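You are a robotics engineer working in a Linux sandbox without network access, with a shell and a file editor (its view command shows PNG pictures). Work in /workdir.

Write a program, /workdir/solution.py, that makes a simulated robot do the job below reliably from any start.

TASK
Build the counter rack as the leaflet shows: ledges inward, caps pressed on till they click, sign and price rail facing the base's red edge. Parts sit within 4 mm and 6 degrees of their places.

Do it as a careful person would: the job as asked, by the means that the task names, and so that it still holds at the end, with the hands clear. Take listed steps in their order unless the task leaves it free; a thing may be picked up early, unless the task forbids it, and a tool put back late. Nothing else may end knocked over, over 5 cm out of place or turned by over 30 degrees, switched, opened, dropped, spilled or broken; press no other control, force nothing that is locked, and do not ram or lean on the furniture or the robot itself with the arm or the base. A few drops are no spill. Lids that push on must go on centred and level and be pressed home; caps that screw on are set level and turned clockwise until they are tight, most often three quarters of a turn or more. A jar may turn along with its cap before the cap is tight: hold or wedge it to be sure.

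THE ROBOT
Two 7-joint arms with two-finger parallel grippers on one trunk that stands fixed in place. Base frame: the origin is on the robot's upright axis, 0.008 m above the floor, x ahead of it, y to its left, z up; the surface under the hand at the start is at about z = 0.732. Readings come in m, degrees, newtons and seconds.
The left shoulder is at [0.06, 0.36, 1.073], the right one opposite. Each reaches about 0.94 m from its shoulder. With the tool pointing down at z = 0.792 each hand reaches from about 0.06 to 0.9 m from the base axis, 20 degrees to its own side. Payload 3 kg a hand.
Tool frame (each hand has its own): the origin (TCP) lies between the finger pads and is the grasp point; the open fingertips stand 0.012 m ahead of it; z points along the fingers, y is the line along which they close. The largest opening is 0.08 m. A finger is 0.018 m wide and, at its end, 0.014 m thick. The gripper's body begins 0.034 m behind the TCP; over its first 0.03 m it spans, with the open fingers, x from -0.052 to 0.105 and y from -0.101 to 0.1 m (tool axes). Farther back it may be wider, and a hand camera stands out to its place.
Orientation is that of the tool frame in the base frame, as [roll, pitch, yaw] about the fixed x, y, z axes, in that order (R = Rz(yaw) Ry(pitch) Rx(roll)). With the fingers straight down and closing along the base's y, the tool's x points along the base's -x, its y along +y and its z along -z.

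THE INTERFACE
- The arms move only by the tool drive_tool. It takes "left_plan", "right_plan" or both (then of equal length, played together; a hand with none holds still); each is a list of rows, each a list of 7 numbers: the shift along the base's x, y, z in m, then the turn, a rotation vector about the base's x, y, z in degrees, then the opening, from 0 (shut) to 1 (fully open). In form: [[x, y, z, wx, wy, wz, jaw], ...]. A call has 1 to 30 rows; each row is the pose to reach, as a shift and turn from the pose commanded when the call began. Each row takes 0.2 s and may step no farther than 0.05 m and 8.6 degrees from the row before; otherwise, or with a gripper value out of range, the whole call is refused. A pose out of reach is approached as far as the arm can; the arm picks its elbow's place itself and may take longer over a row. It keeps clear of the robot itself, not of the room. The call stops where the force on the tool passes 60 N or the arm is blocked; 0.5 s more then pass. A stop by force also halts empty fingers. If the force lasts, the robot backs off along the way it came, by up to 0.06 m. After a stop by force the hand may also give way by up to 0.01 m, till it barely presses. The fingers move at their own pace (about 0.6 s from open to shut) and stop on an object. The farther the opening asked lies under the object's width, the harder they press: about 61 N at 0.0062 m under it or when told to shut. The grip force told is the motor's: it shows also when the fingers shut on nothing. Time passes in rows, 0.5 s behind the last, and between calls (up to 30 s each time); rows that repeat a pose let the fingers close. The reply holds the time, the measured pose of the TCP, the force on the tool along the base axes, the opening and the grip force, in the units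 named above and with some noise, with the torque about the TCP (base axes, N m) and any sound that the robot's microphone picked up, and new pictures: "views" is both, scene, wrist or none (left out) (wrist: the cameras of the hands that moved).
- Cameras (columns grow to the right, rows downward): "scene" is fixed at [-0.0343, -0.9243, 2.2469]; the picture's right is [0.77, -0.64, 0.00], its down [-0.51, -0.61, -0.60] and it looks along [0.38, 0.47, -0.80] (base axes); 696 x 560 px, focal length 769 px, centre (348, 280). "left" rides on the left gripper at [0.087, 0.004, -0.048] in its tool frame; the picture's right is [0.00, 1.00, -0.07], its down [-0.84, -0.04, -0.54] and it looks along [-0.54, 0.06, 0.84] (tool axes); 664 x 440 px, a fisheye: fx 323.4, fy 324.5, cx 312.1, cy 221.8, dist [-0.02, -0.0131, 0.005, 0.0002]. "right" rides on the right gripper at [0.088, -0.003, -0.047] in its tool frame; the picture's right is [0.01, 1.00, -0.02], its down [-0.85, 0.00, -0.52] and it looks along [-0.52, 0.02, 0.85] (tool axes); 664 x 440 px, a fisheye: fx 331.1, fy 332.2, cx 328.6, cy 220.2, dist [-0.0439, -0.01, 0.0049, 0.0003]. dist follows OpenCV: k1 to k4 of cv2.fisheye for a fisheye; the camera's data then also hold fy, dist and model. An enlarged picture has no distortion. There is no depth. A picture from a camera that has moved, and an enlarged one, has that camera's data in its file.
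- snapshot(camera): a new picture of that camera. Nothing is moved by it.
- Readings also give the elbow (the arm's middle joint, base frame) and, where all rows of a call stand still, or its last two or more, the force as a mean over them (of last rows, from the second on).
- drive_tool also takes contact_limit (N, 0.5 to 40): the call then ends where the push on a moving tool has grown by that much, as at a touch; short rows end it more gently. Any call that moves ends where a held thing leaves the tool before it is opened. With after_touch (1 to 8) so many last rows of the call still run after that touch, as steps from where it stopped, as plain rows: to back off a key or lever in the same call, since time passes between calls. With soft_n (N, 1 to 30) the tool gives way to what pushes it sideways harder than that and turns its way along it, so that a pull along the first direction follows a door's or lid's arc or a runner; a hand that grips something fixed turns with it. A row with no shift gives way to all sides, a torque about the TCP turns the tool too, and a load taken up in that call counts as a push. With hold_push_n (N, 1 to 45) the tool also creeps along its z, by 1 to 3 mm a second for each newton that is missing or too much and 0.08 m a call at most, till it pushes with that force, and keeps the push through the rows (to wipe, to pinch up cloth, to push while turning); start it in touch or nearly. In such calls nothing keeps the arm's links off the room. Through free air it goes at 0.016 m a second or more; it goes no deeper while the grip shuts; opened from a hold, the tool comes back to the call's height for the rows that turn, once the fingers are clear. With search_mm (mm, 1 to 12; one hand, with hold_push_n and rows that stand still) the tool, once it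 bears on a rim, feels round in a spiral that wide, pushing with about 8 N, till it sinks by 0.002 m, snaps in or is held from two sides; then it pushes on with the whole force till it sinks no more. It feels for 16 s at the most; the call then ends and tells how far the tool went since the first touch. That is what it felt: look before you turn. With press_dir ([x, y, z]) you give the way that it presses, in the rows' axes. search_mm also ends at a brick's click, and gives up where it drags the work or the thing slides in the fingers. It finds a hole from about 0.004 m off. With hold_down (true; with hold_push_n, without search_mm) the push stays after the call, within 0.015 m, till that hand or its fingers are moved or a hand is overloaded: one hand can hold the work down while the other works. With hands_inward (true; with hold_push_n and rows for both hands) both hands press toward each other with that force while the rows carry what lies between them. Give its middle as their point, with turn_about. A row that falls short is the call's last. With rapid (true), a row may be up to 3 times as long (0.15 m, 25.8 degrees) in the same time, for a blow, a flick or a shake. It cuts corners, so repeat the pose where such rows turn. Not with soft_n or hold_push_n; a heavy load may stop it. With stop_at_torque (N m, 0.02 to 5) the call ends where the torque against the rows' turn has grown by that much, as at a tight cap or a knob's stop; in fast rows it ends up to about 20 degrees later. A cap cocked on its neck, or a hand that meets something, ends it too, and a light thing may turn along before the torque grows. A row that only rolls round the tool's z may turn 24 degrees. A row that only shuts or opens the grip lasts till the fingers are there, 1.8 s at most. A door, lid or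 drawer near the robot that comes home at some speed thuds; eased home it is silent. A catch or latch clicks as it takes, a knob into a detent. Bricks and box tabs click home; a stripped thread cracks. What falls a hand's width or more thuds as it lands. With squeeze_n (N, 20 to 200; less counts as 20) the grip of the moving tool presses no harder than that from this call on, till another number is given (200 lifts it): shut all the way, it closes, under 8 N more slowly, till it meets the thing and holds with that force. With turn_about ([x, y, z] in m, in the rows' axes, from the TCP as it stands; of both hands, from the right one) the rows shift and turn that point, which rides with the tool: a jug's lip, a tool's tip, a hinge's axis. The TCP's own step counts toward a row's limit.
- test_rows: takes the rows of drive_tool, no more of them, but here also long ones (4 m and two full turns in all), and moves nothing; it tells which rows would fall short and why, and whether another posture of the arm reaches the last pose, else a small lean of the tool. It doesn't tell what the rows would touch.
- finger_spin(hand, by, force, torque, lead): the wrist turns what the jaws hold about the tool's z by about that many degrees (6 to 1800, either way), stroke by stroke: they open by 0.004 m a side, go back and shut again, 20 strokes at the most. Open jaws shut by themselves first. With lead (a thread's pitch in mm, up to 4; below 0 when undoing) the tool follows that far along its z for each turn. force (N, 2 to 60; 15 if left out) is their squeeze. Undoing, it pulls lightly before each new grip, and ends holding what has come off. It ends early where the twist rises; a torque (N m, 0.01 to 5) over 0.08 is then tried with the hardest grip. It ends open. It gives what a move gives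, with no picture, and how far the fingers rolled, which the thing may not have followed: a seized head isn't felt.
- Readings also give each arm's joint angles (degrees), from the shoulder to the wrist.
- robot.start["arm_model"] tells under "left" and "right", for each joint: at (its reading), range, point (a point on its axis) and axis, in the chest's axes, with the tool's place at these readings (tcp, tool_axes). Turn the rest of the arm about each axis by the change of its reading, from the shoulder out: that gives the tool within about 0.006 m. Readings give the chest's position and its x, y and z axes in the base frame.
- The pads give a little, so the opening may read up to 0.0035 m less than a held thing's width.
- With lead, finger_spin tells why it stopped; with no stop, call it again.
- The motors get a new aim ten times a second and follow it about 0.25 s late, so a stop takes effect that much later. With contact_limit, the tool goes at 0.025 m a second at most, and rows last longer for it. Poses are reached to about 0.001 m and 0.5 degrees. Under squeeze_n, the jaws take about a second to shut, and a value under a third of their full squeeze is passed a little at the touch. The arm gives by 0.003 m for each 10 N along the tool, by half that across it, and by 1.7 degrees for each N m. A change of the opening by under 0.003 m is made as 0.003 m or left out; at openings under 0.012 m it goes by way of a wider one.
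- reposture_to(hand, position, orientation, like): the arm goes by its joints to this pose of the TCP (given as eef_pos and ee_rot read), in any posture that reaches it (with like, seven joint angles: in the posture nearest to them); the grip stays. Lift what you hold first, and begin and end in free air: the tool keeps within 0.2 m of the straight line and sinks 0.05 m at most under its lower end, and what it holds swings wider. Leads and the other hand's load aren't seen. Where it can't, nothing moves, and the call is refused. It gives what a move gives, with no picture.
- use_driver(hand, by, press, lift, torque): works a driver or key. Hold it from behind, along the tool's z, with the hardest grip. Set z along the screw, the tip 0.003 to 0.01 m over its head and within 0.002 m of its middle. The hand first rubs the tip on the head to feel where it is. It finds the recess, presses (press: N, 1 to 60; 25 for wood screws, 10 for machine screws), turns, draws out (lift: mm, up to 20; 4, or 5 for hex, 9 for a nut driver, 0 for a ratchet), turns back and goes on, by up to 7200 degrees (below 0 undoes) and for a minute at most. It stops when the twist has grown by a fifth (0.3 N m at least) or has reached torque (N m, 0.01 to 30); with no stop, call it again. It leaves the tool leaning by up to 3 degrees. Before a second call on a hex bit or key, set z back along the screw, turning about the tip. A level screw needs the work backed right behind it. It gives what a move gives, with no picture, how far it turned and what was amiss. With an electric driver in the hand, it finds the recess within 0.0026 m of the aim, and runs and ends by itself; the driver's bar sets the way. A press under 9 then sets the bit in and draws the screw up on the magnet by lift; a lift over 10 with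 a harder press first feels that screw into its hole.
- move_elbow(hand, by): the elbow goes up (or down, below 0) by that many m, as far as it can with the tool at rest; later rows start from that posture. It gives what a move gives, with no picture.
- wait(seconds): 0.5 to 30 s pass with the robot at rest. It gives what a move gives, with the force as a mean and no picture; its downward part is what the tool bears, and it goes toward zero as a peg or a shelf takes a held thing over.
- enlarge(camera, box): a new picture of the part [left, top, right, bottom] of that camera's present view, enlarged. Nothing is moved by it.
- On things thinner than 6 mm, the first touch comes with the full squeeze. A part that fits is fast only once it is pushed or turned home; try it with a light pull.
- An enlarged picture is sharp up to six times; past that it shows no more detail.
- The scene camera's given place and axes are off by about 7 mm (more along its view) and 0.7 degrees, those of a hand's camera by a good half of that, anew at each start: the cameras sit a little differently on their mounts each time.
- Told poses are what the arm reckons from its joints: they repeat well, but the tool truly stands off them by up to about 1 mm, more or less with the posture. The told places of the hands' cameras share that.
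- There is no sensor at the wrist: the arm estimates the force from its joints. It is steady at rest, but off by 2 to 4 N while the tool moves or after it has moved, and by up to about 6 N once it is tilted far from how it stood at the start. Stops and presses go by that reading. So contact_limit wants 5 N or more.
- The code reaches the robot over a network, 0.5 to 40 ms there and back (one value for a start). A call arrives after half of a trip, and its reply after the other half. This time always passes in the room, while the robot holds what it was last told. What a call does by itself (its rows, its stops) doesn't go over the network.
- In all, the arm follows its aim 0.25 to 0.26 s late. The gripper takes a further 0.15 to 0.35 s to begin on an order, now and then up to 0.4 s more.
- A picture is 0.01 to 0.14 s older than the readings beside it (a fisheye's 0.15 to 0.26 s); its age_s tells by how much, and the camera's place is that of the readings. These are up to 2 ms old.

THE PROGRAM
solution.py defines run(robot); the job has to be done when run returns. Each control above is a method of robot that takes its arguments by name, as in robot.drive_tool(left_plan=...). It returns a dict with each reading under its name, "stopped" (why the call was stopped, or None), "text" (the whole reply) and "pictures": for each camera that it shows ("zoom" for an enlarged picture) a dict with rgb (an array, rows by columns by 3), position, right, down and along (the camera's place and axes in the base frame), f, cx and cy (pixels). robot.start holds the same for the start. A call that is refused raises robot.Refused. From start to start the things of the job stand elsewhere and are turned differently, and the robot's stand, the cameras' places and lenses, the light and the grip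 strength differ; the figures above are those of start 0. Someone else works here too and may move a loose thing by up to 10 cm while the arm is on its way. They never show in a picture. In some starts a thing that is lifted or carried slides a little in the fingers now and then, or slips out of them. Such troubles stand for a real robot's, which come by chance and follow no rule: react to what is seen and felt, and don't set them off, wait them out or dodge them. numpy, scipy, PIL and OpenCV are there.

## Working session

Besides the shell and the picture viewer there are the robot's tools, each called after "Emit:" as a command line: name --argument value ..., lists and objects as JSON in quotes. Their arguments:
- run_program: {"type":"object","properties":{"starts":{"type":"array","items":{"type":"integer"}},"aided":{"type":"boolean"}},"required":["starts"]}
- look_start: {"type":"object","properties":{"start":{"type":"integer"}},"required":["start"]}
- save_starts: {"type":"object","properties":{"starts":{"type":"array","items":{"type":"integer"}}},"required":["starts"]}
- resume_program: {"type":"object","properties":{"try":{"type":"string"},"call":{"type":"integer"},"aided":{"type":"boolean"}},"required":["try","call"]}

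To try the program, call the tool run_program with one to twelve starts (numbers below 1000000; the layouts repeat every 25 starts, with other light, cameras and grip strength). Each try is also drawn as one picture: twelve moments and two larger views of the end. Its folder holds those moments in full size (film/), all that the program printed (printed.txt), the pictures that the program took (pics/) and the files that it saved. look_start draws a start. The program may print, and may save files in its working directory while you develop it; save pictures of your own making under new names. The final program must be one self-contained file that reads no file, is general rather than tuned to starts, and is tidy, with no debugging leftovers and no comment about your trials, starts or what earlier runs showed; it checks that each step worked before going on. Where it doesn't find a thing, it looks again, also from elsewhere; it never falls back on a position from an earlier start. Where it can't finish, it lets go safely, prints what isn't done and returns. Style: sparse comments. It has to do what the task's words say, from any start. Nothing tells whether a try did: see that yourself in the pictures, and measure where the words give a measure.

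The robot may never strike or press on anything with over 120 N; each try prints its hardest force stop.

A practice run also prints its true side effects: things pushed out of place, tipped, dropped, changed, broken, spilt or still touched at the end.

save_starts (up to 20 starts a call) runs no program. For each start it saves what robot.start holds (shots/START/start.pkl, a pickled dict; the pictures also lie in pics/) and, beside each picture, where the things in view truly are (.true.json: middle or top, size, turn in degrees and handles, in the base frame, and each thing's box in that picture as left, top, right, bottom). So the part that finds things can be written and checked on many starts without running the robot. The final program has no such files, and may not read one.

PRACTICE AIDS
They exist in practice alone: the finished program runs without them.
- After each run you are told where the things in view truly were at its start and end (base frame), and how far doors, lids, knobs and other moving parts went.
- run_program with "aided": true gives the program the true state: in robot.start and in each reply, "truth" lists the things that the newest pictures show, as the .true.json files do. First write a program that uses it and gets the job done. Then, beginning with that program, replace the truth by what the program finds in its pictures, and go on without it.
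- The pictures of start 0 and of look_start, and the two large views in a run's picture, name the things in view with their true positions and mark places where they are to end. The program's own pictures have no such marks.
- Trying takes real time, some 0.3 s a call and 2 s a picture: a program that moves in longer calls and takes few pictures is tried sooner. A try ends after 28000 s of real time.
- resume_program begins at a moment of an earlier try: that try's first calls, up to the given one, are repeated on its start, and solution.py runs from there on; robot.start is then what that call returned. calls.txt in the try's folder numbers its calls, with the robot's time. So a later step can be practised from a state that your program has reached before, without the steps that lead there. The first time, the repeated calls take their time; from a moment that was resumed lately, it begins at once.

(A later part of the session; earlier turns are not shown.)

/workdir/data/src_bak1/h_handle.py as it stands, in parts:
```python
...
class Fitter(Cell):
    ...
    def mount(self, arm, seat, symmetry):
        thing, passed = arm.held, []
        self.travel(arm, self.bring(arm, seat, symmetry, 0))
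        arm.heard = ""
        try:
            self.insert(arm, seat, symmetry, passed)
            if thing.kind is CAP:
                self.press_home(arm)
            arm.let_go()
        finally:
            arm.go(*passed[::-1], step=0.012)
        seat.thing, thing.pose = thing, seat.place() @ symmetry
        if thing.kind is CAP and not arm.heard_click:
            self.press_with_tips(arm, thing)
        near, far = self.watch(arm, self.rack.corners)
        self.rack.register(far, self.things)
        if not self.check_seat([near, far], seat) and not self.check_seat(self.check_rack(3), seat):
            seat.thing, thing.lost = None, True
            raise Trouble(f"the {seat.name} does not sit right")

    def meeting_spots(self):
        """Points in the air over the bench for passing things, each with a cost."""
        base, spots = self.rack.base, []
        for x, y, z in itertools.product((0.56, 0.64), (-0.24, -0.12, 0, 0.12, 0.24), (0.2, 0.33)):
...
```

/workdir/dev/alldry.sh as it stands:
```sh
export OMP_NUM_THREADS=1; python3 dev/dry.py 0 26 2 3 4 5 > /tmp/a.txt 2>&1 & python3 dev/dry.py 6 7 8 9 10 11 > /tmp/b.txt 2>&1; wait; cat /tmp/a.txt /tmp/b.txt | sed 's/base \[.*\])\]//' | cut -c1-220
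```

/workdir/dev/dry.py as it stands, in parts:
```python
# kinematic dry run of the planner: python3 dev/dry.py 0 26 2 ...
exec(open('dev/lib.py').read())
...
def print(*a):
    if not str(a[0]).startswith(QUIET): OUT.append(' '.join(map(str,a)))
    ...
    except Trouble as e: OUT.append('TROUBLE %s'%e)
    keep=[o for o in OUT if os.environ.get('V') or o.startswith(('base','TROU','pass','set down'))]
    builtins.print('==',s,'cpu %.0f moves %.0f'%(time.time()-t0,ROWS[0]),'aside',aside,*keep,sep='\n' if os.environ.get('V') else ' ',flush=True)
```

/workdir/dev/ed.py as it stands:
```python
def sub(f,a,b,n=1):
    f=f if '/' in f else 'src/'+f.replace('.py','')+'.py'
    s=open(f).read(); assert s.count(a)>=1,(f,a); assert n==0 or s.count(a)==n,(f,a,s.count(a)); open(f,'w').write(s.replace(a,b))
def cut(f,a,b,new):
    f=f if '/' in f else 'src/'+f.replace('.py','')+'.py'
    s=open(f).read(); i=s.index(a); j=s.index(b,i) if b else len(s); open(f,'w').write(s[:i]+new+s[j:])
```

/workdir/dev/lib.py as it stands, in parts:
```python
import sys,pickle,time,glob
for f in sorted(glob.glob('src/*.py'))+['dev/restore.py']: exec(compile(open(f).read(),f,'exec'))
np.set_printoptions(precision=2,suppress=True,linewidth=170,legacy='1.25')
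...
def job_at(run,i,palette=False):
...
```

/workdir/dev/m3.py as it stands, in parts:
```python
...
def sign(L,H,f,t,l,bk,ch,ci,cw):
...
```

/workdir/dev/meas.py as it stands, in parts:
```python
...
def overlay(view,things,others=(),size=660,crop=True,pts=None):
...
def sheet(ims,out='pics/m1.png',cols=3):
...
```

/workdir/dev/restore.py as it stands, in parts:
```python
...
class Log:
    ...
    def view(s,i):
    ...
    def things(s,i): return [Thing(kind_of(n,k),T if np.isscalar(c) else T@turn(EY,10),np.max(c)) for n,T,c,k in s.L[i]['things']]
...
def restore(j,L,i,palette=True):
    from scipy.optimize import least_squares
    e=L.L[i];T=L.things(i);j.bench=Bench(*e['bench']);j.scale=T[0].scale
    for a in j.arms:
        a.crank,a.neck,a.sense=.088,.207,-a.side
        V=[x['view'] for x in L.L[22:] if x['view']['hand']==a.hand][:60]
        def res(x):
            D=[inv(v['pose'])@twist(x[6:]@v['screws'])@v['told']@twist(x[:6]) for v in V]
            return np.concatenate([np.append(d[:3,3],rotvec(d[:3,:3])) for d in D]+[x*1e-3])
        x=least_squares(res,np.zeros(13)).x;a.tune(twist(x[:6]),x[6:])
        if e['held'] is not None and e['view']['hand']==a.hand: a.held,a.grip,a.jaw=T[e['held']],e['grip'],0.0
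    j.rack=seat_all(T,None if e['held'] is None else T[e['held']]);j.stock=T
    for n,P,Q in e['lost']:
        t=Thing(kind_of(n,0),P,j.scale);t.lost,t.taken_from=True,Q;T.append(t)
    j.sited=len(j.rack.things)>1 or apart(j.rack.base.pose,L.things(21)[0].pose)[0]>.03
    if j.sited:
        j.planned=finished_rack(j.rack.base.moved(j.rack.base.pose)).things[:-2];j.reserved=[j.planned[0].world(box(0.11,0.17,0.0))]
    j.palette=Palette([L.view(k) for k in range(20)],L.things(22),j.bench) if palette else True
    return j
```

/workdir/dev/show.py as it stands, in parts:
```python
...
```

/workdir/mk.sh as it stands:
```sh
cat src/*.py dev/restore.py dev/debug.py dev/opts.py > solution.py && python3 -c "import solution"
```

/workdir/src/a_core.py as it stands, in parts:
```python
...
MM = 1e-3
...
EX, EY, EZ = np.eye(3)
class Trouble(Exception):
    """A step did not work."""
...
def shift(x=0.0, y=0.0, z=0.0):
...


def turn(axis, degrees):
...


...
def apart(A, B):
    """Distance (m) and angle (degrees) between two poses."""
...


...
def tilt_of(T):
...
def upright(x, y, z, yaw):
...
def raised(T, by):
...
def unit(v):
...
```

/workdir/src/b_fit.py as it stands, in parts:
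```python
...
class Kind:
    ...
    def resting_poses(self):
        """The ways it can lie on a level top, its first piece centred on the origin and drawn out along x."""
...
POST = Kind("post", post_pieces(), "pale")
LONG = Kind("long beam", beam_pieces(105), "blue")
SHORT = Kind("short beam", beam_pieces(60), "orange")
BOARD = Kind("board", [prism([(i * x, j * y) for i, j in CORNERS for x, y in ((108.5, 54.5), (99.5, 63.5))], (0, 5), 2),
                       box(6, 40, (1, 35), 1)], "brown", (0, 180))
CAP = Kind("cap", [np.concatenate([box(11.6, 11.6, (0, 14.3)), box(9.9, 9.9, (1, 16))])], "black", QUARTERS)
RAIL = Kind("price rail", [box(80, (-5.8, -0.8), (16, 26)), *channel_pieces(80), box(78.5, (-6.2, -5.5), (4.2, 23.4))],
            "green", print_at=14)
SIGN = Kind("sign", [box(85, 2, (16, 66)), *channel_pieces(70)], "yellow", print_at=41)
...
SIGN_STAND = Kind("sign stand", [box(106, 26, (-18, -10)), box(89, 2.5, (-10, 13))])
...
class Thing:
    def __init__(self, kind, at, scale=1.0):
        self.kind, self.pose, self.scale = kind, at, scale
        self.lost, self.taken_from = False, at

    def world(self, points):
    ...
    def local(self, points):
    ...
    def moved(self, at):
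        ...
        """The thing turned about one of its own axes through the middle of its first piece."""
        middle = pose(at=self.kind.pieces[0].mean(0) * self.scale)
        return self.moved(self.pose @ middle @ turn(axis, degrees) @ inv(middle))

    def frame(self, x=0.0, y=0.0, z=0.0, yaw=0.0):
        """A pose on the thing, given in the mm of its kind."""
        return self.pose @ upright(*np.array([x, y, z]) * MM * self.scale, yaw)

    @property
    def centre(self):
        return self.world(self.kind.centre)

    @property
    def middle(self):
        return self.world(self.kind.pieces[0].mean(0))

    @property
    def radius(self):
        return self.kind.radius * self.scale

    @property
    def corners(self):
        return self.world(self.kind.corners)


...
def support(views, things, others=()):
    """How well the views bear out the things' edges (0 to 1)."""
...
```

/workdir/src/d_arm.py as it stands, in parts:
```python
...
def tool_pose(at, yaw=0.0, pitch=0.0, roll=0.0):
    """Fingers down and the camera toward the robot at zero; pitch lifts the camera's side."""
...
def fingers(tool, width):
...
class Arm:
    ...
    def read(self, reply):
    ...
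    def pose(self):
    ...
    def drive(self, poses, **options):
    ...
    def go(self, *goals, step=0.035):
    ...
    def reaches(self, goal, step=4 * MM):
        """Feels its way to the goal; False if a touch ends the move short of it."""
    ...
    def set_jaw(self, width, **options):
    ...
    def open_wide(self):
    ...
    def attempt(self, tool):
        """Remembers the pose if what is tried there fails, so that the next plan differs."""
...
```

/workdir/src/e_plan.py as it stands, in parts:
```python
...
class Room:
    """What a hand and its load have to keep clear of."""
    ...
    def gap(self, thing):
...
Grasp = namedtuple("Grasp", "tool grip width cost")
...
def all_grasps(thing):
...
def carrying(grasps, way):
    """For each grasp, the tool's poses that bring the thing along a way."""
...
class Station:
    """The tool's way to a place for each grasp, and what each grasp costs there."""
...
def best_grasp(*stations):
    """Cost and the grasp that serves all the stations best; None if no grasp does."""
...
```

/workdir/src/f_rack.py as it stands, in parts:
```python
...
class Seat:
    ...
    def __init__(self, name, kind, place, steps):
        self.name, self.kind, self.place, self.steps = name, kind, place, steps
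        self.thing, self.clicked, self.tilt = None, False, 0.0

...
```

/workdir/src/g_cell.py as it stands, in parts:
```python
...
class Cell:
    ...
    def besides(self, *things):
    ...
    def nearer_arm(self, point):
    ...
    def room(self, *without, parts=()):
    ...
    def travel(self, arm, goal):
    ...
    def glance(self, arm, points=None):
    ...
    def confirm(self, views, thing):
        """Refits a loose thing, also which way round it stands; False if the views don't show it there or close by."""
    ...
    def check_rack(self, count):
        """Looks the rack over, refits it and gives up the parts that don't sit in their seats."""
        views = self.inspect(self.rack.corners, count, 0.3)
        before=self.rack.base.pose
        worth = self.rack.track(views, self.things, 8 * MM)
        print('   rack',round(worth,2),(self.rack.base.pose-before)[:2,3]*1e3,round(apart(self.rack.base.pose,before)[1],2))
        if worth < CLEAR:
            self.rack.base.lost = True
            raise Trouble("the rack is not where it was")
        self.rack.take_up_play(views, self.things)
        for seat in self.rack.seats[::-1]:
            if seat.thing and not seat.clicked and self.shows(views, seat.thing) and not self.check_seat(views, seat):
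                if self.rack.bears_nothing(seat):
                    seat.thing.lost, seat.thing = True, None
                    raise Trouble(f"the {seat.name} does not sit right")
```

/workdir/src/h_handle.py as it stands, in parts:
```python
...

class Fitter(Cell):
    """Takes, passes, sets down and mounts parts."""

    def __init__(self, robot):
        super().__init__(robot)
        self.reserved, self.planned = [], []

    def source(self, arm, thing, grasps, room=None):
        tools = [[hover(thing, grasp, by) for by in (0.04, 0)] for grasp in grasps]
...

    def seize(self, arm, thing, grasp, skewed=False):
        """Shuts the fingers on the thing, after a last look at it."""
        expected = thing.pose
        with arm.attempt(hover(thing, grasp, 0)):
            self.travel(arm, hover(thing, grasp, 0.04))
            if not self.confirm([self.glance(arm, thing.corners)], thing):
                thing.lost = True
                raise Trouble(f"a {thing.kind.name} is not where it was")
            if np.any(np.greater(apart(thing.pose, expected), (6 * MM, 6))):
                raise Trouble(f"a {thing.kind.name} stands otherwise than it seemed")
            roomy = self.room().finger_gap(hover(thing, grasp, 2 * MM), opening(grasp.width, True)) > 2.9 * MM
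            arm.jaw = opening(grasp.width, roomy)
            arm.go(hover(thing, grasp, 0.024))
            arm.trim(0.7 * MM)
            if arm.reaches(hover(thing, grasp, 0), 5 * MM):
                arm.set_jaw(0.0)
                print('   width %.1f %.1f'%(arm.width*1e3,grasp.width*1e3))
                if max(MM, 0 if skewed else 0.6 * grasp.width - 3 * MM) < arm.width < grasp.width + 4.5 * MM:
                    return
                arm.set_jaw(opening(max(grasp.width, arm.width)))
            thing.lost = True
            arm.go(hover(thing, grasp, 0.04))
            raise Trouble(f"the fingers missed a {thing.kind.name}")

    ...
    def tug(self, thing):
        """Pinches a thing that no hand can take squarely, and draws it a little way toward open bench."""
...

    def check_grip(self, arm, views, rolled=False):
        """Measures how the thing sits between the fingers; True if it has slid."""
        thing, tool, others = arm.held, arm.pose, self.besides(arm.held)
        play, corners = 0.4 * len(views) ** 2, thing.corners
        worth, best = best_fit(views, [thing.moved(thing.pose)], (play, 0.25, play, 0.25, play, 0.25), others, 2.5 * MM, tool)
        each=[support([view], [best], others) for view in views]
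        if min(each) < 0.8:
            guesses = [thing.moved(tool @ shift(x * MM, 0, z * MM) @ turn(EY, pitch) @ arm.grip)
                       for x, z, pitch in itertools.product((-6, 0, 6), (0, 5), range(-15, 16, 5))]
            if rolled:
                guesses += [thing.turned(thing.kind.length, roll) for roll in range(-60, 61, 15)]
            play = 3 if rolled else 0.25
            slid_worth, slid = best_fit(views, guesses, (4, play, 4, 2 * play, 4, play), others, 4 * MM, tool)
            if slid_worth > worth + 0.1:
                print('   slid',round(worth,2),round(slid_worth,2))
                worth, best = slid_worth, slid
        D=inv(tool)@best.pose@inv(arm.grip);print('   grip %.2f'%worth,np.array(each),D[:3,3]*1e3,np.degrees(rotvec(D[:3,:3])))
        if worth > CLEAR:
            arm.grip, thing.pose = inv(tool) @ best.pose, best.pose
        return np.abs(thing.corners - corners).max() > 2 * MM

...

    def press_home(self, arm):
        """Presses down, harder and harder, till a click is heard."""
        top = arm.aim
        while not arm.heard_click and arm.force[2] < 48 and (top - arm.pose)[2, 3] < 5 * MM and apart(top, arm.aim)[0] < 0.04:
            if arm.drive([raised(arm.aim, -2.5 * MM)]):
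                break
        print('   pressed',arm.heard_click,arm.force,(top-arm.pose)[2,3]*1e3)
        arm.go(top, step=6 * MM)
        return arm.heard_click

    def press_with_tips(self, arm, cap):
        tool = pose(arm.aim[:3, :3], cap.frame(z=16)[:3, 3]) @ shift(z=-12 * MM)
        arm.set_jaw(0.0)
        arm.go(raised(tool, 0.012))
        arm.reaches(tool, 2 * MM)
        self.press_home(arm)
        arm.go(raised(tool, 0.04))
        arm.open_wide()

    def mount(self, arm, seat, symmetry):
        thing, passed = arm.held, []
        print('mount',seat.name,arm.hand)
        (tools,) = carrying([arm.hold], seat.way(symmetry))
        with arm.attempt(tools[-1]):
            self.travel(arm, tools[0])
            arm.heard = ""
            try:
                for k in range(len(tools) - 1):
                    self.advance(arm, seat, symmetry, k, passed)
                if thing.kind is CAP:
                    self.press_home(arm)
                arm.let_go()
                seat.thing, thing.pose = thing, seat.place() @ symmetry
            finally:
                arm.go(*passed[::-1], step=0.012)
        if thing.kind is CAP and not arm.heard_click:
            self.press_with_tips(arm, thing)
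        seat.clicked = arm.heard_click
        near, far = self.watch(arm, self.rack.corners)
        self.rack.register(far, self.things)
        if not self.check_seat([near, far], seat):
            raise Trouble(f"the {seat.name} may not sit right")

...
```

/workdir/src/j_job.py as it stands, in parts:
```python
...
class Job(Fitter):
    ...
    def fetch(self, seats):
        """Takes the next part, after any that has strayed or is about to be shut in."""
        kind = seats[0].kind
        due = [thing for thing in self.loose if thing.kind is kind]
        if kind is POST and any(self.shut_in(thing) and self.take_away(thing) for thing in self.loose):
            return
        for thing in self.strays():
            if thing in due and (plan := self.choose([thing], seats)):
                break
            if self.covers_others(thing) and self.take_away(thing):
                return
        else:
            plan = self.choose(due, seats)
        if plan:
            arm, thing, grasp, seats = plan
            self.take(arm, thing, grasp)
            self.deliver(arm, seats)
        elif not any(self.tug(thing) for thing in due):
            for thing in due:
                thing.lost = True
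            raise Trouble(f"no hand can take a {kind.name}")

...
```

```bash
cd /workdir && export OMP_NUM_THREADS=1; S=330 C=4 python3 dev/show.py cap 032_54:174,175,176,177,178,179 032_57:288,289 027_129:191,192 032_54:181,182; for d in runs/027* runs/028* runs/032*; do awk '/mount/{c=($3=="cap")} c&&/ grip /{print $0}' $d/printed.txt; done | sed 's/.*grip //' | awk '{gsub(/[][]/," "); printf "%s/%s ", $2,$3}' | fold -w 200
```

```text
0.94/0.82 0.91/0.73 0.88/0.9 0.93/0.81 0.86/0.9 0.83/0.83 0.9/0.88 0.84/0.87 0.88/0.84 0.89/0.83 0.88/0.34 0.86/0.36 0.92/0.83 0.86/0.86 0.82/0.63 0.87/0.68 0.91/0.78 0.85/0.77 0.88/0.28 0.94/0.32 0.8
9/0.76 0.84/0.81 0.89/0.66 0.89/0.75 0.84/0.92 0.85/0.64 0.92/0.61 0.92/0.58 0.92/0.65 0.92/0.64 0.92/0.9 0.9/0.69 0.92/0.9 0.92/0.9 0.92/0.85 0.85/0.82 0.92/0.92 0.96/0.92 0.91/0.87 0.93/0.92 0.92/0.
91 0.95/0.86 0.94/0.79 0.81/0.88 0.91/0.92 0.92/0.71 0.93/0.7 0.94/0.89 0.94/0.56 0.94/0.55 0.88/0.88 0.94/0.66 0.94/0.84 0.93/0.79 0.88/0.63 0.94/0.49 0.82/-0.44 0.87/0.74 0.84/0.79 0.91/0.88 0.91/0.
64 0.88/0.77 0.86/0.86 0.81/0.77 0.94/0.83 0.97/0.49 0.97/0.17 0.96/0.13 0.94/0.84 0.95/0.81 0.93/0.71 0.94/0.75 0.81/0.91 0.91/0.92 0.93/0.81 0.93/0.78 0.92/0.9 0.93/0.78 0.89/0.88 0.93/0.89 0.94/0.6
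9 0.96/0.68 0.92/0.65 0.91/0.76 0.95/0.84 0.92/0.74 0.95/0.85 0.93/0.81 0.94/0.94 0.9/0.6 0.89/0.63 0.91/0.66 0.89/0.93 0.9/0.83 0.93/0.72 0.93/0.49 0.89/0.81 0.9/0.87 0.92/0.74 0.95/0.61 0.86/0.9 0.9
3/0.91 0.89/0.92 0.88/0.89 0.88/0.82 0.88/0.83 0.9/0.77 0.91/0.55 0.94/0.81 0.93/0.84 0.95/0.92 0.94/0.9 0.93/0.91 0.91/0.89 0.87/0.8 0.88/0.86 0.92/0.75 0.87/0.48 0.84/0.2 0.84/0.2 0.92/0.86 0.92/0.7
 0.91/0.85 0.89/0.82 0.93/0.81 0.91/0.78 0.9/0.72 0.91/0.82 0.94/0.84 0.95/0.86 0.91/0.74 0.9/0.28 0.94/0.75 0.94/0.89 0.91/0.86 0.89/0.66 0.86/0.84 0.89/0.75 0.94/0.9 0.92/0.88 0.95/0.77 0.93/0.55 0.
95/0.58 0.96/0.83 0.91/0.73 0.9/0.85 0.93/0.48 0.93/0.74 0.83/-0.32 
```

View /workdir/pics/m1.png

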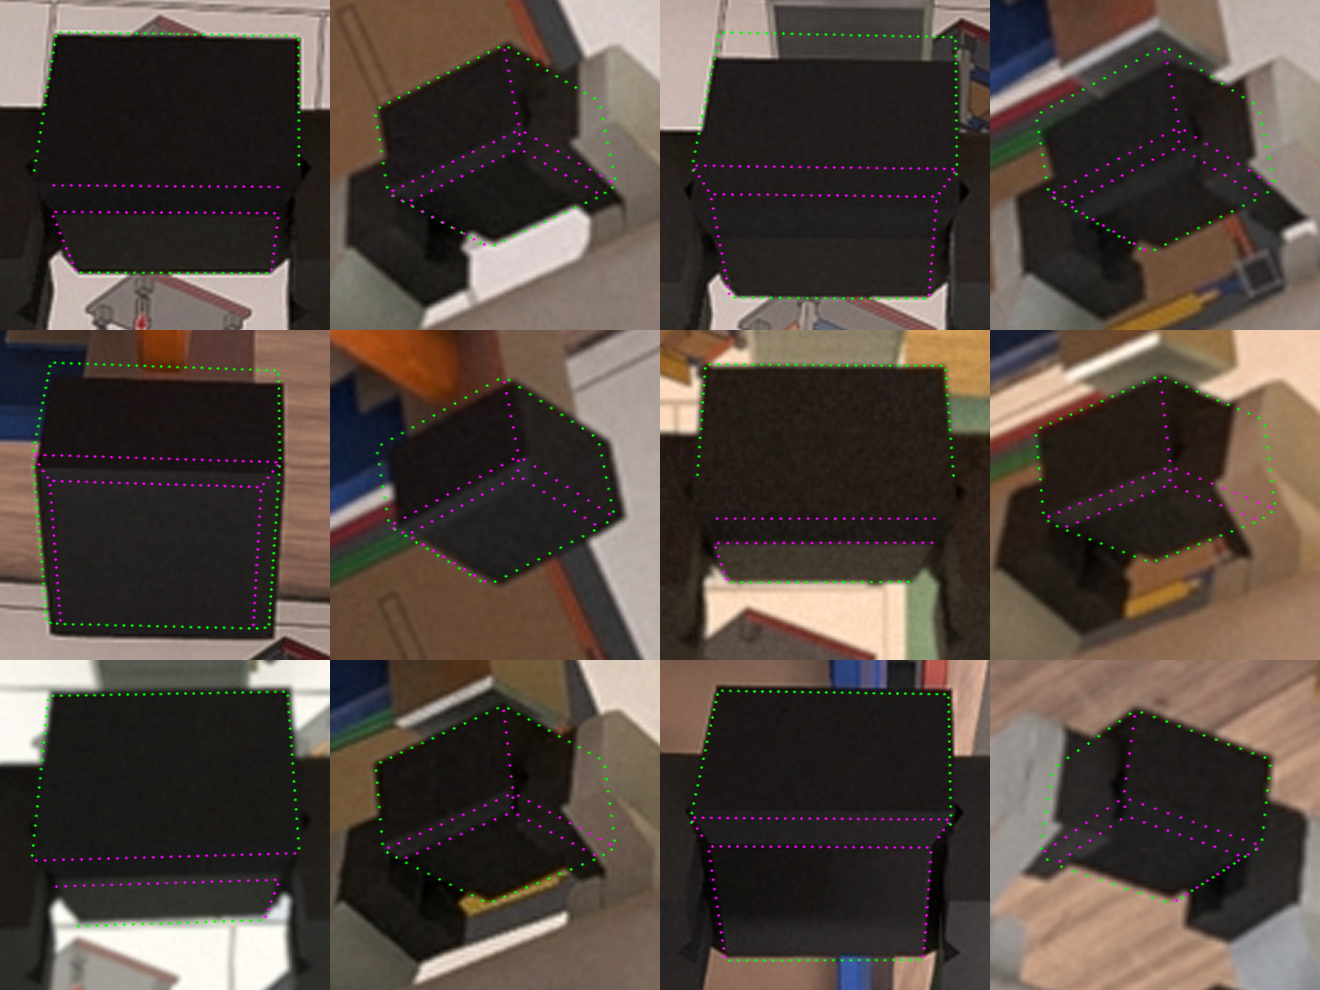

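```bash
cd /workdir && export OMP_NUM_THREADS=1; cat > /tmp/e.py <<'E'
exec(open('dev/ed.py').read())
sub('h_handle','''        each=[support([view], [best], others) for view in views]
''','''        each = [support([view], [best], others) for view in views]
''')
sub('h_handle','''            if slid_worth > worth + 0.1:
                print('   slid',round(worth,2),round(slid_worth,2))
''','''            gains = np.subtract([support([view], [slid], others) for view in views], each)
            if slid_worth > worth + 0.1: print('   slid',round(worth,2),round(slid_worth,2),gains)
            if slid_worth > worth + 0.1 and gains.mean() > 0.08 and gains[0] > (0.05 if thing.kind is CAP else -0.05):
''')
cut('h_handle','    def press_home','    def mount','''    def press_home(self, arm):
        """Presses down, harder and harder, till a click is heard; False if it jams instead."""
        top = arm.aim
        while not arm.heard_click and arm.force[2] < 52 and (top - arm.pose)[2, 3] < 8 * MM and apart(top, arm.aim)[0] < 0.055:
            if arm.drive([raised(arm.aim, -2.5 * MM)]):
                break
        jammed = not arm.heard_click and (top - arm.pose)[2, 3] < 4 * MM
        print('   pressed',arm.heard_click,arm.force,(top-arm.pose)[2,3]*1e3)
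        arm.go(top, step=6 * MM)
        return not jammed

    def press_with_tips(self, arm, cap):
        """Presses on the middle of a cap that has slid in the grip, with the lowest edge of the shut fingers."""
        edge = 9 * MM * np.clip(10 * arm.aim[2, 0], -1, 1)
        tool = pose(arm.aim[:3, :3], cap.frame(z=17)[:3, 3]) @ shift(edge, 0, -12 * MM)
        arm.set_jaw(0.0)
        arm.go(raised(tool, 0.012))
        if arm.reaches(tool, 2 * MM):
            self.press_home(arm)
        arm.go(raised(tool, 0.04))
        arm.open_wide()

''')
sub('h_handle','''                if thing.kind is CAP:
                    self.press_home(arm)
''','''                if thing.kind is CAP and not self.press_home(arm):
                    raise Trouble(f"the {seat.name} jams")
''')
sub('h_handle','''            self.press_with_tips(arm, thing)
        seat.clicked = arm.heard_click
''','''            seat.thing, thing.lost = None, True
            self.press_with_tips(arm, thing)
            if not arm.heard_click:
                raise Trouble(f"the {seat.name} does not click")
            seat.thing, thing.lost = thing, False
''')
sub('f_rack',"self.thing, self.clicked, self.tilt = None, False, 0.0","self.thing, self.tilt = None, 0.0")
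sub('g_cell',"if seat.thing and not seat.clicked and self.shows","if seat.thing and seat.kind is not CAP and self.shows")
# stands
sub('b_fit',"self.lost, self.taken_from = False, at\n","self.lost, self.home, self.taken_from = False, at, at\n")
sub('b_fit','''    @property
    def centre(self):
        return self.world(self.kind.centre)
''','''    @property
    def in_stand(self):
        offset = np.abs(self.pose - self.home)[:3, 3]
        return self.kind in (POST, RAIL, SIGN) and tilt_of(self.pose) < 8 and np.all(offset < (0.06, 0.06, 6 * MM))

    @property
    def centre(self):
        return self.world(self.kind.centre)
''')
sub('h_handle','''    def check_grip(self''','''    def draw_stand(self):
        """Hooks both fingers behind the price rail and draws its stand a little nearer; False if it can't."""
        riders = [thing for thing in self.things if thing.kind is SIGN_STAND or thing.kind is not POST and thing.in_stand]
        rail = next((thing for thing in riders if thing.kind is RAIL), None)
        if not rail:
            return False
        arm, around = self.nearer_arm(rail.centre), Room(self.besides(*riders))
        side = np.sign(rail.local(arm.shoulder)[1])
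        inward = unit(side * rail.pose[:3, 1] * (1, 1, 0))
        moves = (pose(at=k * inward) for k in np.arange(DRAWN - (rail.pose - rail.home)[:3, 3] @ inward, 0.012, -4 * MM))
        move = next((T for T in moves if min(around.gap(rider.moved(T @ rider.pose)) for rider in riders) > 3 * MM), None)
        if move is None:
            return False
        behind = np.array([0, -3.3 - 6 * side, 26]) * MM * self.scale
        hooks = [Grasp(tool := tool_pose(behind, 90 * k, pitch) @ shift(9 * MM * k * side, 0, -3 * MM), inv(tool),
                       0.05, abs(pitch) / 20) for k in (-1, 1) for pitch in range(-40, 41, 5)]
        way = [raised(rail.pose, 0.05), rail.pose, pose(at=3.5 * MM * inward) @ move @ rail.pose]
        _, hook = best_grasp(Station(self.room(), arm, hooks, carrying(hooks, way[:2])),
                             Station(self.room(*riders), arm, hooks, carrying(hooks, way[1:])))
        if not hook:
            return False
        ((above, hooked, drawn),) = carrying([hook], way)
        print('draw',move[:3,3]*1e3,hooked[:3,2],hooked[:3,0])
        with arm.attempt(hooked):
            arm.jaw = hook.width
            self.travel(arm, above)
            self.look_again(arm, rail, 3 * MM)
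            if arm.reaches(hooked):
                arm.reaches(drawn, 2 * MM)
                for rider in riders:
                    rider.pose = move @ rider.pose
            arm.go(pose(at=-2 * MM * inward) @ arm.aim, raised(arm.aim, 0.05), step=0.012)
        return True

    def check_grip(self''')
sub('h_handle','''    def seize(self, arm, thing, grasp, skewed=False):
        """Shuts the fingers on the thing, after a last look at it."""
        expected = thing.pose
''','''    def look_again(self, arm, thing, within):
        """Makes sure that the thing still stands as the plan took it to."""
        expected = thing.pose
        if not self.confirm([self.glance(arm, thing.corners)], thing):
            thing.lost = True
            raise Trouble(f"a {thing.kind.name} is not where it was")
        if np.any(np.greater(apart(thing.pose, expected), (within, within / MM))):
            raise Trouble(f"a {thing.kind.name} stands otherwise than it seemed")

    def seize(self, arm, thing, grasp, skewed=False):
        """Shuts the fingers on the thing, after a last look at it."""
''')
cut('h_handle','''            if not self.confirm([self.glance(arm, thing.corners)], thing):
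                thing.lost = True
                raise Trouble(f"a {thing.kind.name} is not''','            roomy =','''            self.look_again(arm, thing, 6 * MM)
''')
sub('h_handle','''class Fitter(Cell):''','''DRAWN = 36 * MM


class Fitter(Cell):''')
sub('j_job','''        if plan:
            arm, thing, grasp, seats = plan
''','''        if kind in (SIGN, RAIL) and due[0].in_stand and (not plan or plan[2].cost > 1.6) and self.draw_stand():
            return
        if plan:
            arm, thing, grasp, seats = plan
''')
sub('j_job',"any(self.tug(thing) for thing in due):","any(self.tug(thing) for thing in due if not thing.in_stand):")
sub('dev/dry.py',"'pass','set down'","'pass','set down','draw','take sign','take price'")
sub('dev/restore.py',"    j.sited=len","    for t in T:\n        if t.kind in (SIGN,RAIL,POST): t.home=min([u.pose for u in L.things(23) if u.kind is t.kind],key=lambda P:apart(P,t.pose)[0])\n    j.sited=len")
E
python3 /tmp/e.py; sed -i 's/cut -c1-220/sed "s,aside [^]]*],," | cut -c1-330/' dev/alldry.sh; timeout 570 sh dev/alldry.sh
```

```text
== 0 cpu 46 moves 673   0.3 draw [-35.92   2.37  -0.  ] [ 0.26 -0.02 -0.97] [ 0.96 -0.06  0.26] take sign left [0.87 0.23 0.78] 0 [-29.26  -0.97  69.94] [ 0.17  0.14 -0.98] take price rail left [0.82 0.23 0.76] 0 [ 0.   -3.79 30.03] [ 0.    0.07 -1.  ]
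== 26 cpu 73 moves 791   0.0 draw [-33.78  12.45   0.  ] [ 0.47 -0.17 -0.87] [-0.81  0.3  -0.5 ] take sign left [0.9  0.39 0.79] 0 [-43.47   0.97  68.16] [ 0.34 -0.14 -0.93] take price rail left [0.86 0.4  0.78] 0 [-54.8   -3.23  29.51] [ 0.  0. -1.]
== 2 cpu 54 moves 736   0.0 take sign left [0.88 0.36 0.78] 0 [ 1.2  -0.97 67.33] [-0.17  0.14 -0.98] take price rail left [0.84 0.39 0.77] 0 [ 0.   -4.14 29.02] [ 0.    0.14 -0.99]
== 3 cpu 53 moves 699   0.1 take sign left [0.87 0.35 0.79] 0 [-13.75   0.97  68.79] [ 0.   -0.14 -0.99] take price rail left [0.83 0.35 0.77] 0 [ 0.   -3.73 29.57] [ 0.    0.07 -1.  ]
== 4 cpu 53 moves 778   0.0 take sign left [0.86 0.34 0.79] 0 [-14.16  -0.97  70.65] [ 0.    0.14 -0.99] take price rail left [0.82 0.34 0.77] 0 [ 0.   -3.34 30.26] [ 0.  0. -1.]
== 5 cpu 47 moves 711   1.2 take sign left [0.85 0.4  0.8 ] 0 [-14.24  -0.49  71.05] [ 0.    0.07 -1.  ] take price rail left [0.8  0.4  0.78] 0 [ 0.   -3.84 30.37] [ 0.    0.07 -1.  ]
== 6 cpu 59 moves 730   0.0 take sign left [0.86 0.34 0.79] 0 [-13.77  -0.49  68.96] [ 0.    0.07 -1.  ] take price rail left [0.81 0.33 0.77] 0 [ 0.   -3.73 29.61] [ 0.    0.07 -1.  ]
== 7 cpu 46 moves 724   0.0 draw [-35.77  -4.09  -0.  ] [ 0.26  0.03 -0.97] [0.96 0.11 0.26] take sign left [0.88 0.28 0.79] 0 [-13.52   1.46  67.68] [ 0.   -0.21 -0.98] take price rail left [0.83 0.29 0.77] 0 [ 0.   -4.16 29.14] [ 0.    0.14 -0.99]
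== 8 cpu 55 moves 657   0.0 take sign left [0.91 0.22 0.79] 0 [ 0.    2.39 65.82] [ 0.   -0.34 -0.94] take price rail left [0.86 0.22 0.77] 0 [ 0.   -4.56 28.47] [ 0.    0.21 -0.98]
== 9 cpu 47 moves 753   0.0 draw [-36.    -0.37  -0.  ] [ 0.26  0.   -0.97] [0.97 0.01 0.26] take sign left [0.88 0.33 0.79] 0 [-14.28   1.46  71.09] [ 0.   -0.21 -0.98] take price rail left [0.83 0.33 0.77] 0 [ 0.   -3.85 30.44] [ 0.    0.07 -1.  ]
== 10 cpu 50 moves 724   0.0 draw [-30.48  19.16   0.  ] [ 0.54 -0.34 -0.77] [-0.65  0.41 -0.64] take sign left [0.91 0.28 0.78] 0 [-29.38   1.46  67.27] [ 0.33 -0.21 -0.92] take price rail left [0.87 0.3  0.77] 0 [-67.6   -3.19  29.21] [ 0.  0. -1.]
== 11 cpu 45 moves 733   0.0 draw [-34.19 -11.28  -0.  ] [ 0.47  0.16 -0.87] [0.82 0.27 0.5 ] take sign left [0.9  0.23 0.8 ] 0 [-44.85  -0.97  70.23] [ 0.34  0.14 -0.93] take price rail left [0.85 0.21 0.78] 0 [-14.16  -4.31  30.19] [ 0.    0.14 -0.99]
```

```bash
cd /workdir && export OMP_NUM_THREADS=1; sed -i 's/plan\[2\].cost > 1.6/plan[2].cost > 1.4/' src/j_job.py; for r in 58 59; do grep -n "no hand" runs/032_start$r/printed.txt | head -1; n=$(grep -n "no hand" runs/032_start$r/printed.txt | head -1 | cut -d: -f1); head -$((n+12)) runs/032_start$r/printed.txt | grep -vE "grip 0|track|leg|HEARD|seated|confirm" | tail -22 | cut -c1-150; done
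```

```text
262:[719/146] Setback: no hand can take a short beam
[550/111]    width 4.0 4.7
[551/111] mount lower rear beam right
[587/119]    costs [[1.5], [1.4], [1.4]]
[587/119] take long beam right [ 0.62 -0.45  0.75] 0 [19.05  0.   23.91] [ 0.5  -0.   -0.87]
[597/120]    width 4.0 4.7
[598/120] mount lower front beam right
[627/128]    costs [[0.0], [0.0]]
[627/128] take board left [0.69 0.37 0.74] 0 [ 0.    0.   27.67] [ 0.  0. -1.]
[635/129]    jogged 0.61 0.65 [ 0.67 -1.19]
[641/129]    width 11.2 11.3
[642/129] mount lower board left
[680/139]    costs [[99, 99]]
[680/139]    costs [[99.0, 99.0], [0.6, 2.3]]
[680/139] take short beam right [ 0.89 -0.31  0.75] 0 [-16.84   0.    19.91] [ 0.26  0.   -0.97]
[693/140]    width 4.0 4.7
[694/140] mount upper right beam right
[719/146]    costs [[99]]
[719/146]    costs [[99]]
[719/146] Setback: no hand can take a short beam
[738/150]    hunt short beam 0.93 0.25 [ 0.65 -0.18  0.74] 88 low -0.3
[749/153]    hunt short beam 0.87 0.64 [ 0.65 -0.18  0.74] 90 low -0.2
[762/157]    rack 0.86 [0.25 0.  ] 0.15
501:[1268/262] Setback: no hand can take a long beam
[1151/237]    width 4.2 5.1
[1152/237] mount upper left beam right
[1177/243]    costs [[0.4, 0.5], [0.4, 0.5]]
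[1177/243] take long beam right [ 0.66 -0.47  0.75] 0 [-36.71   0.    21.28] [ 0.  0. -1.]
[1186/244]    width 4.2 5.1
[1187/244] mount upper rear beam right
[1188/244] DROP long beam 2 [ 0.67 -0.36  0.96]
[1190/244] Setback: a long beam slipped out of the fingers
[1207/248]    hunt long beam 0.94 0.50 [ 0.67 -0.42  0.75] 120 low -1.3
[1216/251]    hunt long beam 0.82 0.21 [ 0.67 -0.42  0.75] 52 low -9.7
[1232/255]    rack 0.74 [ 0.05 -0.69] 0.05
[1232/255]    costs [[99, 99]]
[1232/255]    costs [[99.0, 99.0], [1.0, 0.5]]
[1232/255] take long beam right [ 0.66 -0.51  0.75] 0 [36.71  0.   21.28] [ 0.  0. -1.]
[1243/256]    width 4.2 5.1
[1244/256] mount upper front beam right
[1268/262]    costs [[99]]
[1268/262]    costs [[99]]
[1268/262] Setback: no hand can take a long beam
[1288/266]    hunt long beam 0.98 0.09 [ 0.67 -0.42  0.75] 55 low -10.2
[1299/269]    hunt long beam 0.77 0.64 [ 0.67 -0.42  0.75] 120 low -0.1
[1314/273]    rack 0.74 [-0.14  0.02] 0.03
```

```bash
cd /workdir && export OMP_NUM_THREADS=1; grep -E "DROP" runs/032_start58/printed.txt; tail -n +501 runs/032_start59/printed.txt | grep -E "hunt|Setb|tug|take" | head -24 | cut -c1-100;  cat > dev/t.py <<'E'
exec(open('dev/lib.py').read())
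ims=[]
for r,ix,k,K in (('032_58',(147,148,151,152),154,SHORT),('032_59',(263,248,249,250),252,LONG)):
    L=Log(r);T=L.things(k);t=[t for t in T if t.kind is K and tilt_of(t.pose)>8]
    ims+=[overlay(L.view(i),t,T,330,crop=False) for i in ix]
sheet(ims,cols=4)
E
python3 dev/t.py; cat src/c_hunt.py | sed -n '60,140p'
```

```text
[343/70] DROP short beam 5 [ 0.65 -0.17  0.95]
[1268/262] Setback: no hand can take a long beam
[1288/266]    hunt long beam 0.98 0.09 [ 0.67 -0.42  0.75] 55 low -10.2
[1299/269]    hunt long beam 0.77 0.64 [ 0.67 -0.42  0.75] 120 low -0.1
[1314/273] Setback: no hand can take a long beam
[1327/277]    hunt long beam 0.97 0.12 [ 0.67 -0.42  0.75] 54 low -9.9
[1337/280]    hunt long beam 0.83 0.65 [ 0.67 -0.42  0.75] 118 low 0.3
[1352/284] Setback: no hand can take a long beam
[1365/288]    hunt long beam 0.97 0.09 [ 0.67 -0.42  0.75] 55 low -10.2
[1375/291]    hunt long beam 0.85 0.65 [ 0.67 -0.42  0.75] 118 low 0.3
[1390/295] Setback: no hand can take a long beam
[1403/299]    hunt long beam 0.97 0.10 [ 0.67 -0.42  0.75] 54 low -10.1
[1413/302]    hunt long beam 0.82 0.65 [ 0.67 -0.42  0.75] 118 low 0.4
[1428/306] Setback: no hand can take a long beam
[1441/310]    hunt long beam 0.97 0.10 [ 0.67 -0.42  0.75] 54 low -10.2
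[1451/313]    hunt long beam 0.85 0.17 [ 0.67 -0.42  0.75] 53 low -9.5
[1466/317] Setback: no hand can take a long beam
[1479/321]    hunt long beam 0.96 0.15 [ 0.67 -0.42  0.75] 55 low -9.7
[1490/324]    hunt long beam 0.82 0.65 [ 0.67 -0.42  0.75] 118 low 0.3
[1505/328] Setback: no hand can take a long beam
[1518/332]    hunt long beam 0.97 0.09 [ 0.67 -0.42  0.75] 55 low -10.4
[1529/335]    hunt long beam 0.85 0.17 [ 0.67 -0.42  0.75] 53 low -9.7
[1544/339] Setback: no hand can take a long beam
[1557/343]    hunt long beam 0.97 0.15 [ 0.67 -0.42  0.75] 54 low -9.4
[1569/346]    hunt long beam 0.84 0.64 [ 0.67 -0.42  0.75] 118 low 0.4
        total, count = np.zeros((2, len(levels), *chart.shape), np.float32)
        for view in views:
            votes = palette.votes(view, kind, known)
            for k, z in enumerate(levels):
                laid, valid = chart.draw(view, z, votes)
                vote, top = laid[..., 0], laid[..., 1]
                valid &= (vote > 0) | (top < z)
                total[k] += valid * np.minimum(vote, 2 * vote)
                count[k] += valid
        inner = np.moveaxis((total - 1) / (count + 1), 0, 2)[1:-1, 1:-1, 1:-1]
        self.field = np.pad(inner, 1, constant_values=-2)

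    def at(self, points):
        cells = np.clip(np.rint((points - self.low) / self.step).astype(int), 0, np.array(self.field.shape) - 1)
        return self.field[cells[..., 0], cells[..., 1], cells[..., 2]]

    def depth(self, thing):
        return self.at(thing.world(0.95 * thing.kind.skin + 0.05 * thing.kind.centre)).mean()

    def guesses(self, kind, scale, count):
        """Unlike poses in which the thing lies deepest in the haze, found by trial and error."""
        dice = np.random.default_rng(0)
        points = 0.95 * scale * (dice.choice(kind.skin, 70) - kind.centre)
        cells = np.argwhere(self.field > min(0.5 * self.field.max(), self.field.max() - 0.1))
        places = self.low + self.step * dice.choice(cells, (250, 1))
        attitudes = np.tile(np.eye(3), (250, 1, 1, 1))
        for spread in np.geomspace(2, 0.03, 22):
            turns = Rotation.from_rotvec(spread * dice.normal(size=(30, 3)) * dice.random((30, 3))).as_matrix()
            shifts = dice.normal(size=(30, 3)) * dice.random((30, 1)) * (2 * MM + 0.3 * min(spread, 0.5) * kind.radius)
            places = np.hstack([places, places + shifts])
            attitudes = np.hstack([attitudes, attitudes @ turns])
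            worth = self.at(places[:, :, None] + points @ attitudes.swapaxes(2, 3)).mean(2)
            best = np.arange(len(worth))[:, None], worth.argmax(1)[:, None]
            places, attitudes = places[best], attitudes[best]
        found = []
        for k in np.argsort(-worth.max(1)):
            guess = Thing(kind, pose(attitudes[k, 0], places[k, 0]) @ pose(at=-scale * kind.centre), scale)
            if len(found) < count and all(np.abs(guess.corners - other.corners).max() > 0.012 for other in found):
                found.append(guess)
        return found


def lookalikes(thing):
    """The poses in which the thing fills much the same space."""
    if thing.kind is CAP:
        return [thing.turned(EX, roll) for roll in QUARTERS] + [thing.turned(EY, pitch) for pitch in (90, 270)]
    yaws = QUARTERS if thing.kind is POST else (0, 180)
    return [thing.turned(EX, roll).turned(EZ, yaw) for roll in (0, 180) for yaw in yaws]


def at_rest(thing, level):
    """The poses in which the thing would lie flat in much the same place: on the level, if it is that low."""
    found = []
    axes = thing.pose[:3, :3].T
    heading = min(axes, key=lambda axis: abs(axis[2])) if thing.kind is CAP else thing.kind.length @ axes
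    for rest, yaw in itertools.product(thing.kind.resting_poses(), QUARTERS if thing.kind is CAP else (0, 180)):
        T = upright(*thing.middle[:2], level, yaw + np.degrees(np.arctan2(heading[1], heading[0])))
        guess = thing.moved(T @ pose(rest[:3, :3], rest[:3, 3] * thing.scale))
        above = thing.centre[2] - guess.centre[2]
        found.append(guess.moved(raised(guess.pose, above * (above > 7 * MM))))
    return found


ANYHOW = (5, 5, 5, 15, 15, 15)


def hunt(haze, views, thing, known, hints=()):
    """The likeliest pose of a thing in the haze, and how well the views bear it out."""
    kind = thing.kind
    guesses = haze.guesses(kind, thing.scale, 8)
    guesses += [hint for hint in map(thing.moved, hints) if haze.depth(hint) > haze.depth(guesses[0]) - 0.5]
    views = best_views(views, guesses[0], known)
    _, best = best_fit(views, guesses, ANYHOW, known, 6 * MM)
    for _ in range(2):
        rolled = [best.turned(kind.length, roll) for roll in (-40, -20, 20, 40)]
        slid = [best.moved(best.pose @ pose(at=by * MM * kind.length)) for by in (-14, -7, 7, 14)]
        _, best = best_fit(views, [*lookalikes(best), *rolled, *slid, *at_rest(best, haze.level)], ANYHOW, known)
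    guesses = lookalikes(best)
    worth, best = best_fit(views, [guess for guess in guesses if faces_right(views, guess, known)] or guesses, ANYHOW, known)
    print('   hunt',kind.name,'%.2f %.2f'%(worth,haze.depth(best)),best.centre,round(tilt_of(best.pose)),'low %.1f'%(1e3*(best.corners[:,2].min()-haze.level)))
    return worth + 0.6 * min(haze.depth(best) + 0.2, 0), best
```

View /workdir/pics/m1.png

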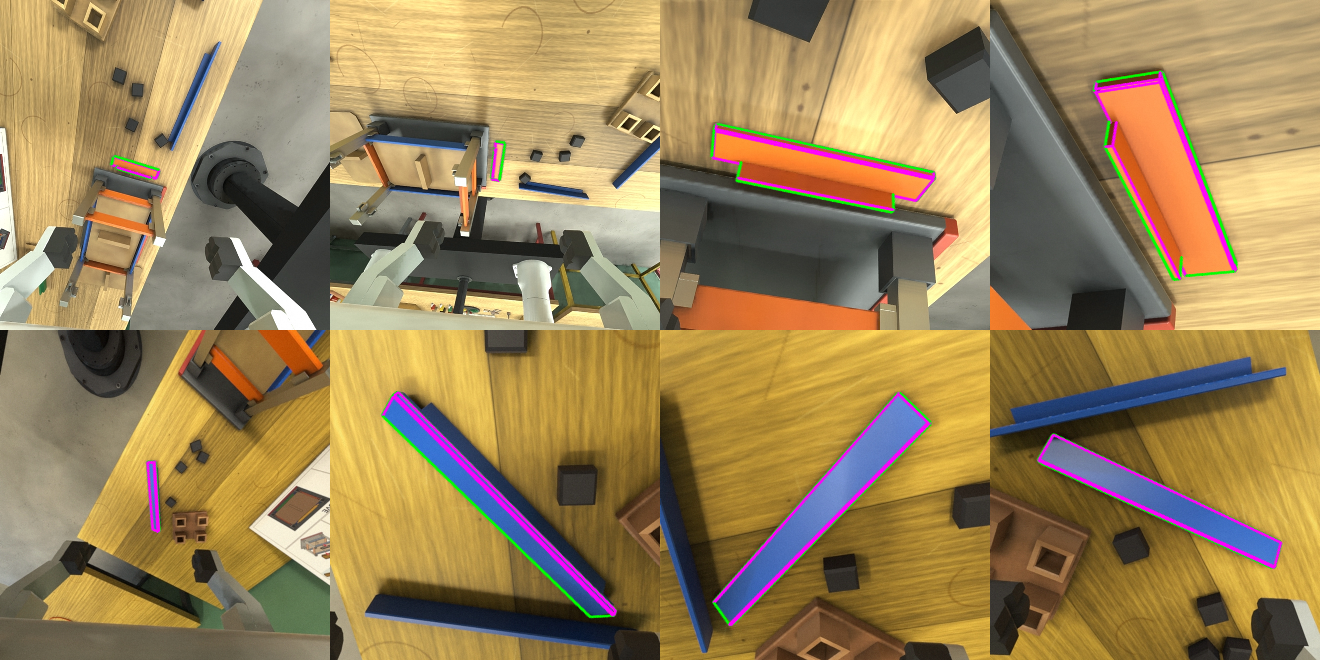

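```bash
cd /workdir && export OMP_NUM_THREADS=1; cat > dev/rest.py <<'E'
exec(open('dev/lib.py').read())
j,L=job_at('032_59',273);a=j.arms[1];room=Room([],j.bench)
for K in (LONG,SHORT,POST,CAP,BOARD,RAIL,SIGN):
    for rest in K.resting_poses():
        out=[]
        for sc in (.94,1.02):
          for roll,dz in ((0,0),(-3,0),(3,0),(0,-.001),(0,.001)):
            t=Thing(K,upright(.65,-.4,j.bench.level+dz,20)@turn(EX,roll)@pose(rest[:3,:3],rest[:3,3]*sc),sc)
            c,g=best_grasp(j.source(a,t,all_grasps(t),Room([t],j.bench)));out.append('%.1f'%c+('/%.0f'%(g.width*1e3) if g else ''))
        print(K.name,round(tilt_of(rest)),rest[2,:3].round(1),*out)
E
python3 dev/rest.py
```

```text
long beam 0 [0. 0. 1.] 0.3/5 0.3/5 0.3/5 0.3/5 0.3/5 0.5/5 0.5/5 0.5/5 0.5/5 0.5/5
long beam 90 [0. 1. 0.] 0.5/3 0.5/3 0.2/3 0.5/3 0.5/3 0.2/3 0.2/3 0.0/3 0.2/3 0.2/3
long beam 118 [ 0.  -0.9 -0.5] inf inf inf inf inf inf inf inf inf inf
short beam 0 [0. 0. 1.] 0.0/5 0.0/5 0.0/5 0.0/5 0.0/5 0.0/5 0.0/5 0.0/5 0.0/5 0.0/5
short beam 90 [0. 1. 0.] 0.5/3 0.5/3 0.2/3 0.5/3 0.5/3 0.2/3 0.2/3 0.0/3 0.2/3 0.2/3
short beam 118 [ 0.  -0.9 -0.5] inf inf inf inf inf inf inf inf inf inf
post 0 [0. 0. 1.] 0.3/17 0.3/17 0.3/17 0.3/17 0.3/17 0.1/18 0.1/18 0.1/18 0.1/18 0.1/18
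post 90 [ 0. -1.  0.] 0.0/17 0.0/18 0.0/18 0.0/17 0.0/17 0.0/18 0.0/19 0.0/19 0.0/18 0.0/18
post 90 [0. 1. 0.] 0.0/17 0.0/18 0.0/18 0.0/17 0.0/17 0.0/18 0.0/19 0.0/19 0.0/18 0.0/18
post 90 [1. 0. 0.] 0.0/17 0.0/18 0.0/18 0.0/17 0.0/17 0.0/18 0.0/19 0.0/19 0.0/18 0.0/18
post 90 [-0.7 -0.7  0. ] 1.0/24 1.0/24 1.0/24 1.0/24 1.0/24 1.0/26 1.0/26 1.0/26 1.0/26 1.0/26
post 90 [-1.  0.  0.] 0.0/17 0.0/18 0.0/18 0.0/17 0.0/17 0.0/18 0.0/19 0.0/19 0.0/18 0.0/18
cap 0 [0. 0. 1.] 0.0/22 0.2/22 0.1/22 0.3/22 0.0/22 0.0/24 0.0/24 0.0/24 0.1/24 0.0/24
cap 90 [1. 0. 0.] 0.0/22 0.0/22 0.0/22 0.0/22 0.0/22 0.0/24 0.0/24 0.0/24 0.0/24 0.0/24
cap 90 [ 0. -1.  0.] 0.0/22 0.0/22 0.0/22 0.0/22 0.0/22 0.0/24 0.0/24 0.0/24 0.0/24 0.0/24
cap 90 [0. 1. 0.] 0.0/15 0.0/16 0.0/22 0.0/15 0.0/15 0.0/16 0.0/24 0.0/24 0.0/16 0.0/16
cap 90 [-1.  0.  0.] 0.0/15 0.0/16 0.0/22 0.0/15 0.0/15 0.0/16 0.0/24 0.0/24 0.0/16 0.0/16
cap 180 [ 0.  0. -1.] 0.0/22 0.0/22 0.0/22 0.0/22 0.0/22 0.0/24 0.0/24 0.0/24 0.0/24 0.0/24
board 0 [0. 0. 1.] 0.0/11 0.0/11 0.0/11 0.0/11 0.0/11 0.0/12 0.0/12 0.0/12 0.0/12 0.0/12
board 180 [ 0.  0. -1.] inf inf inf inf inf inf inf inf inf inf
price rail 0 [0. 0. 1.] 0.9/5 0.9/5 0.9/5 0.9/5 0.9/5 0.4/5 0.4/5 0.4/5 0.4/5 0.4/5
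price rail 90 [0. 1. 0.] 2.4/15 2.6/16 2.2/15 2.4/15 1.9/24 1.8/16 2.2/17 1.5/16 1.8/16 1.6/27
price rail 90 [ 0. -1.  0.] 1.0/24 1.2/25 1.0/25 1.0/24 0.5/24 0.6/27 0.8/27 0.6/27 0.6/27 0.5/27
price rail 123 [ 0.  -0.8 -0.6] 5.3/26 5.7/26 inf inf 3.5/26 5.1/29 5.5/28 inf inf 3.3/29
sign 0 [0. 0. 1.] 0.0/4 0.0/4 0.0/4 0.0/4 0.0/4 0.2/4 0.2/4 0.2/4 0.2/4 0.2/4
sign 94 [ 0.   1.  -0.1] 3.3/15 3.6/15 3.8/15 3.3/15 2.7/62 3.6/17 4.1/16 4.4/16 3.6/17 2.4/68
sign 94 [ 0.  -1.  -0.1] 3.3/15 3.8/15 3.6/15 3.3/15 2.7/62 3.6/17 4.4/16 4.1/16 3.6/17 2.4/68
```

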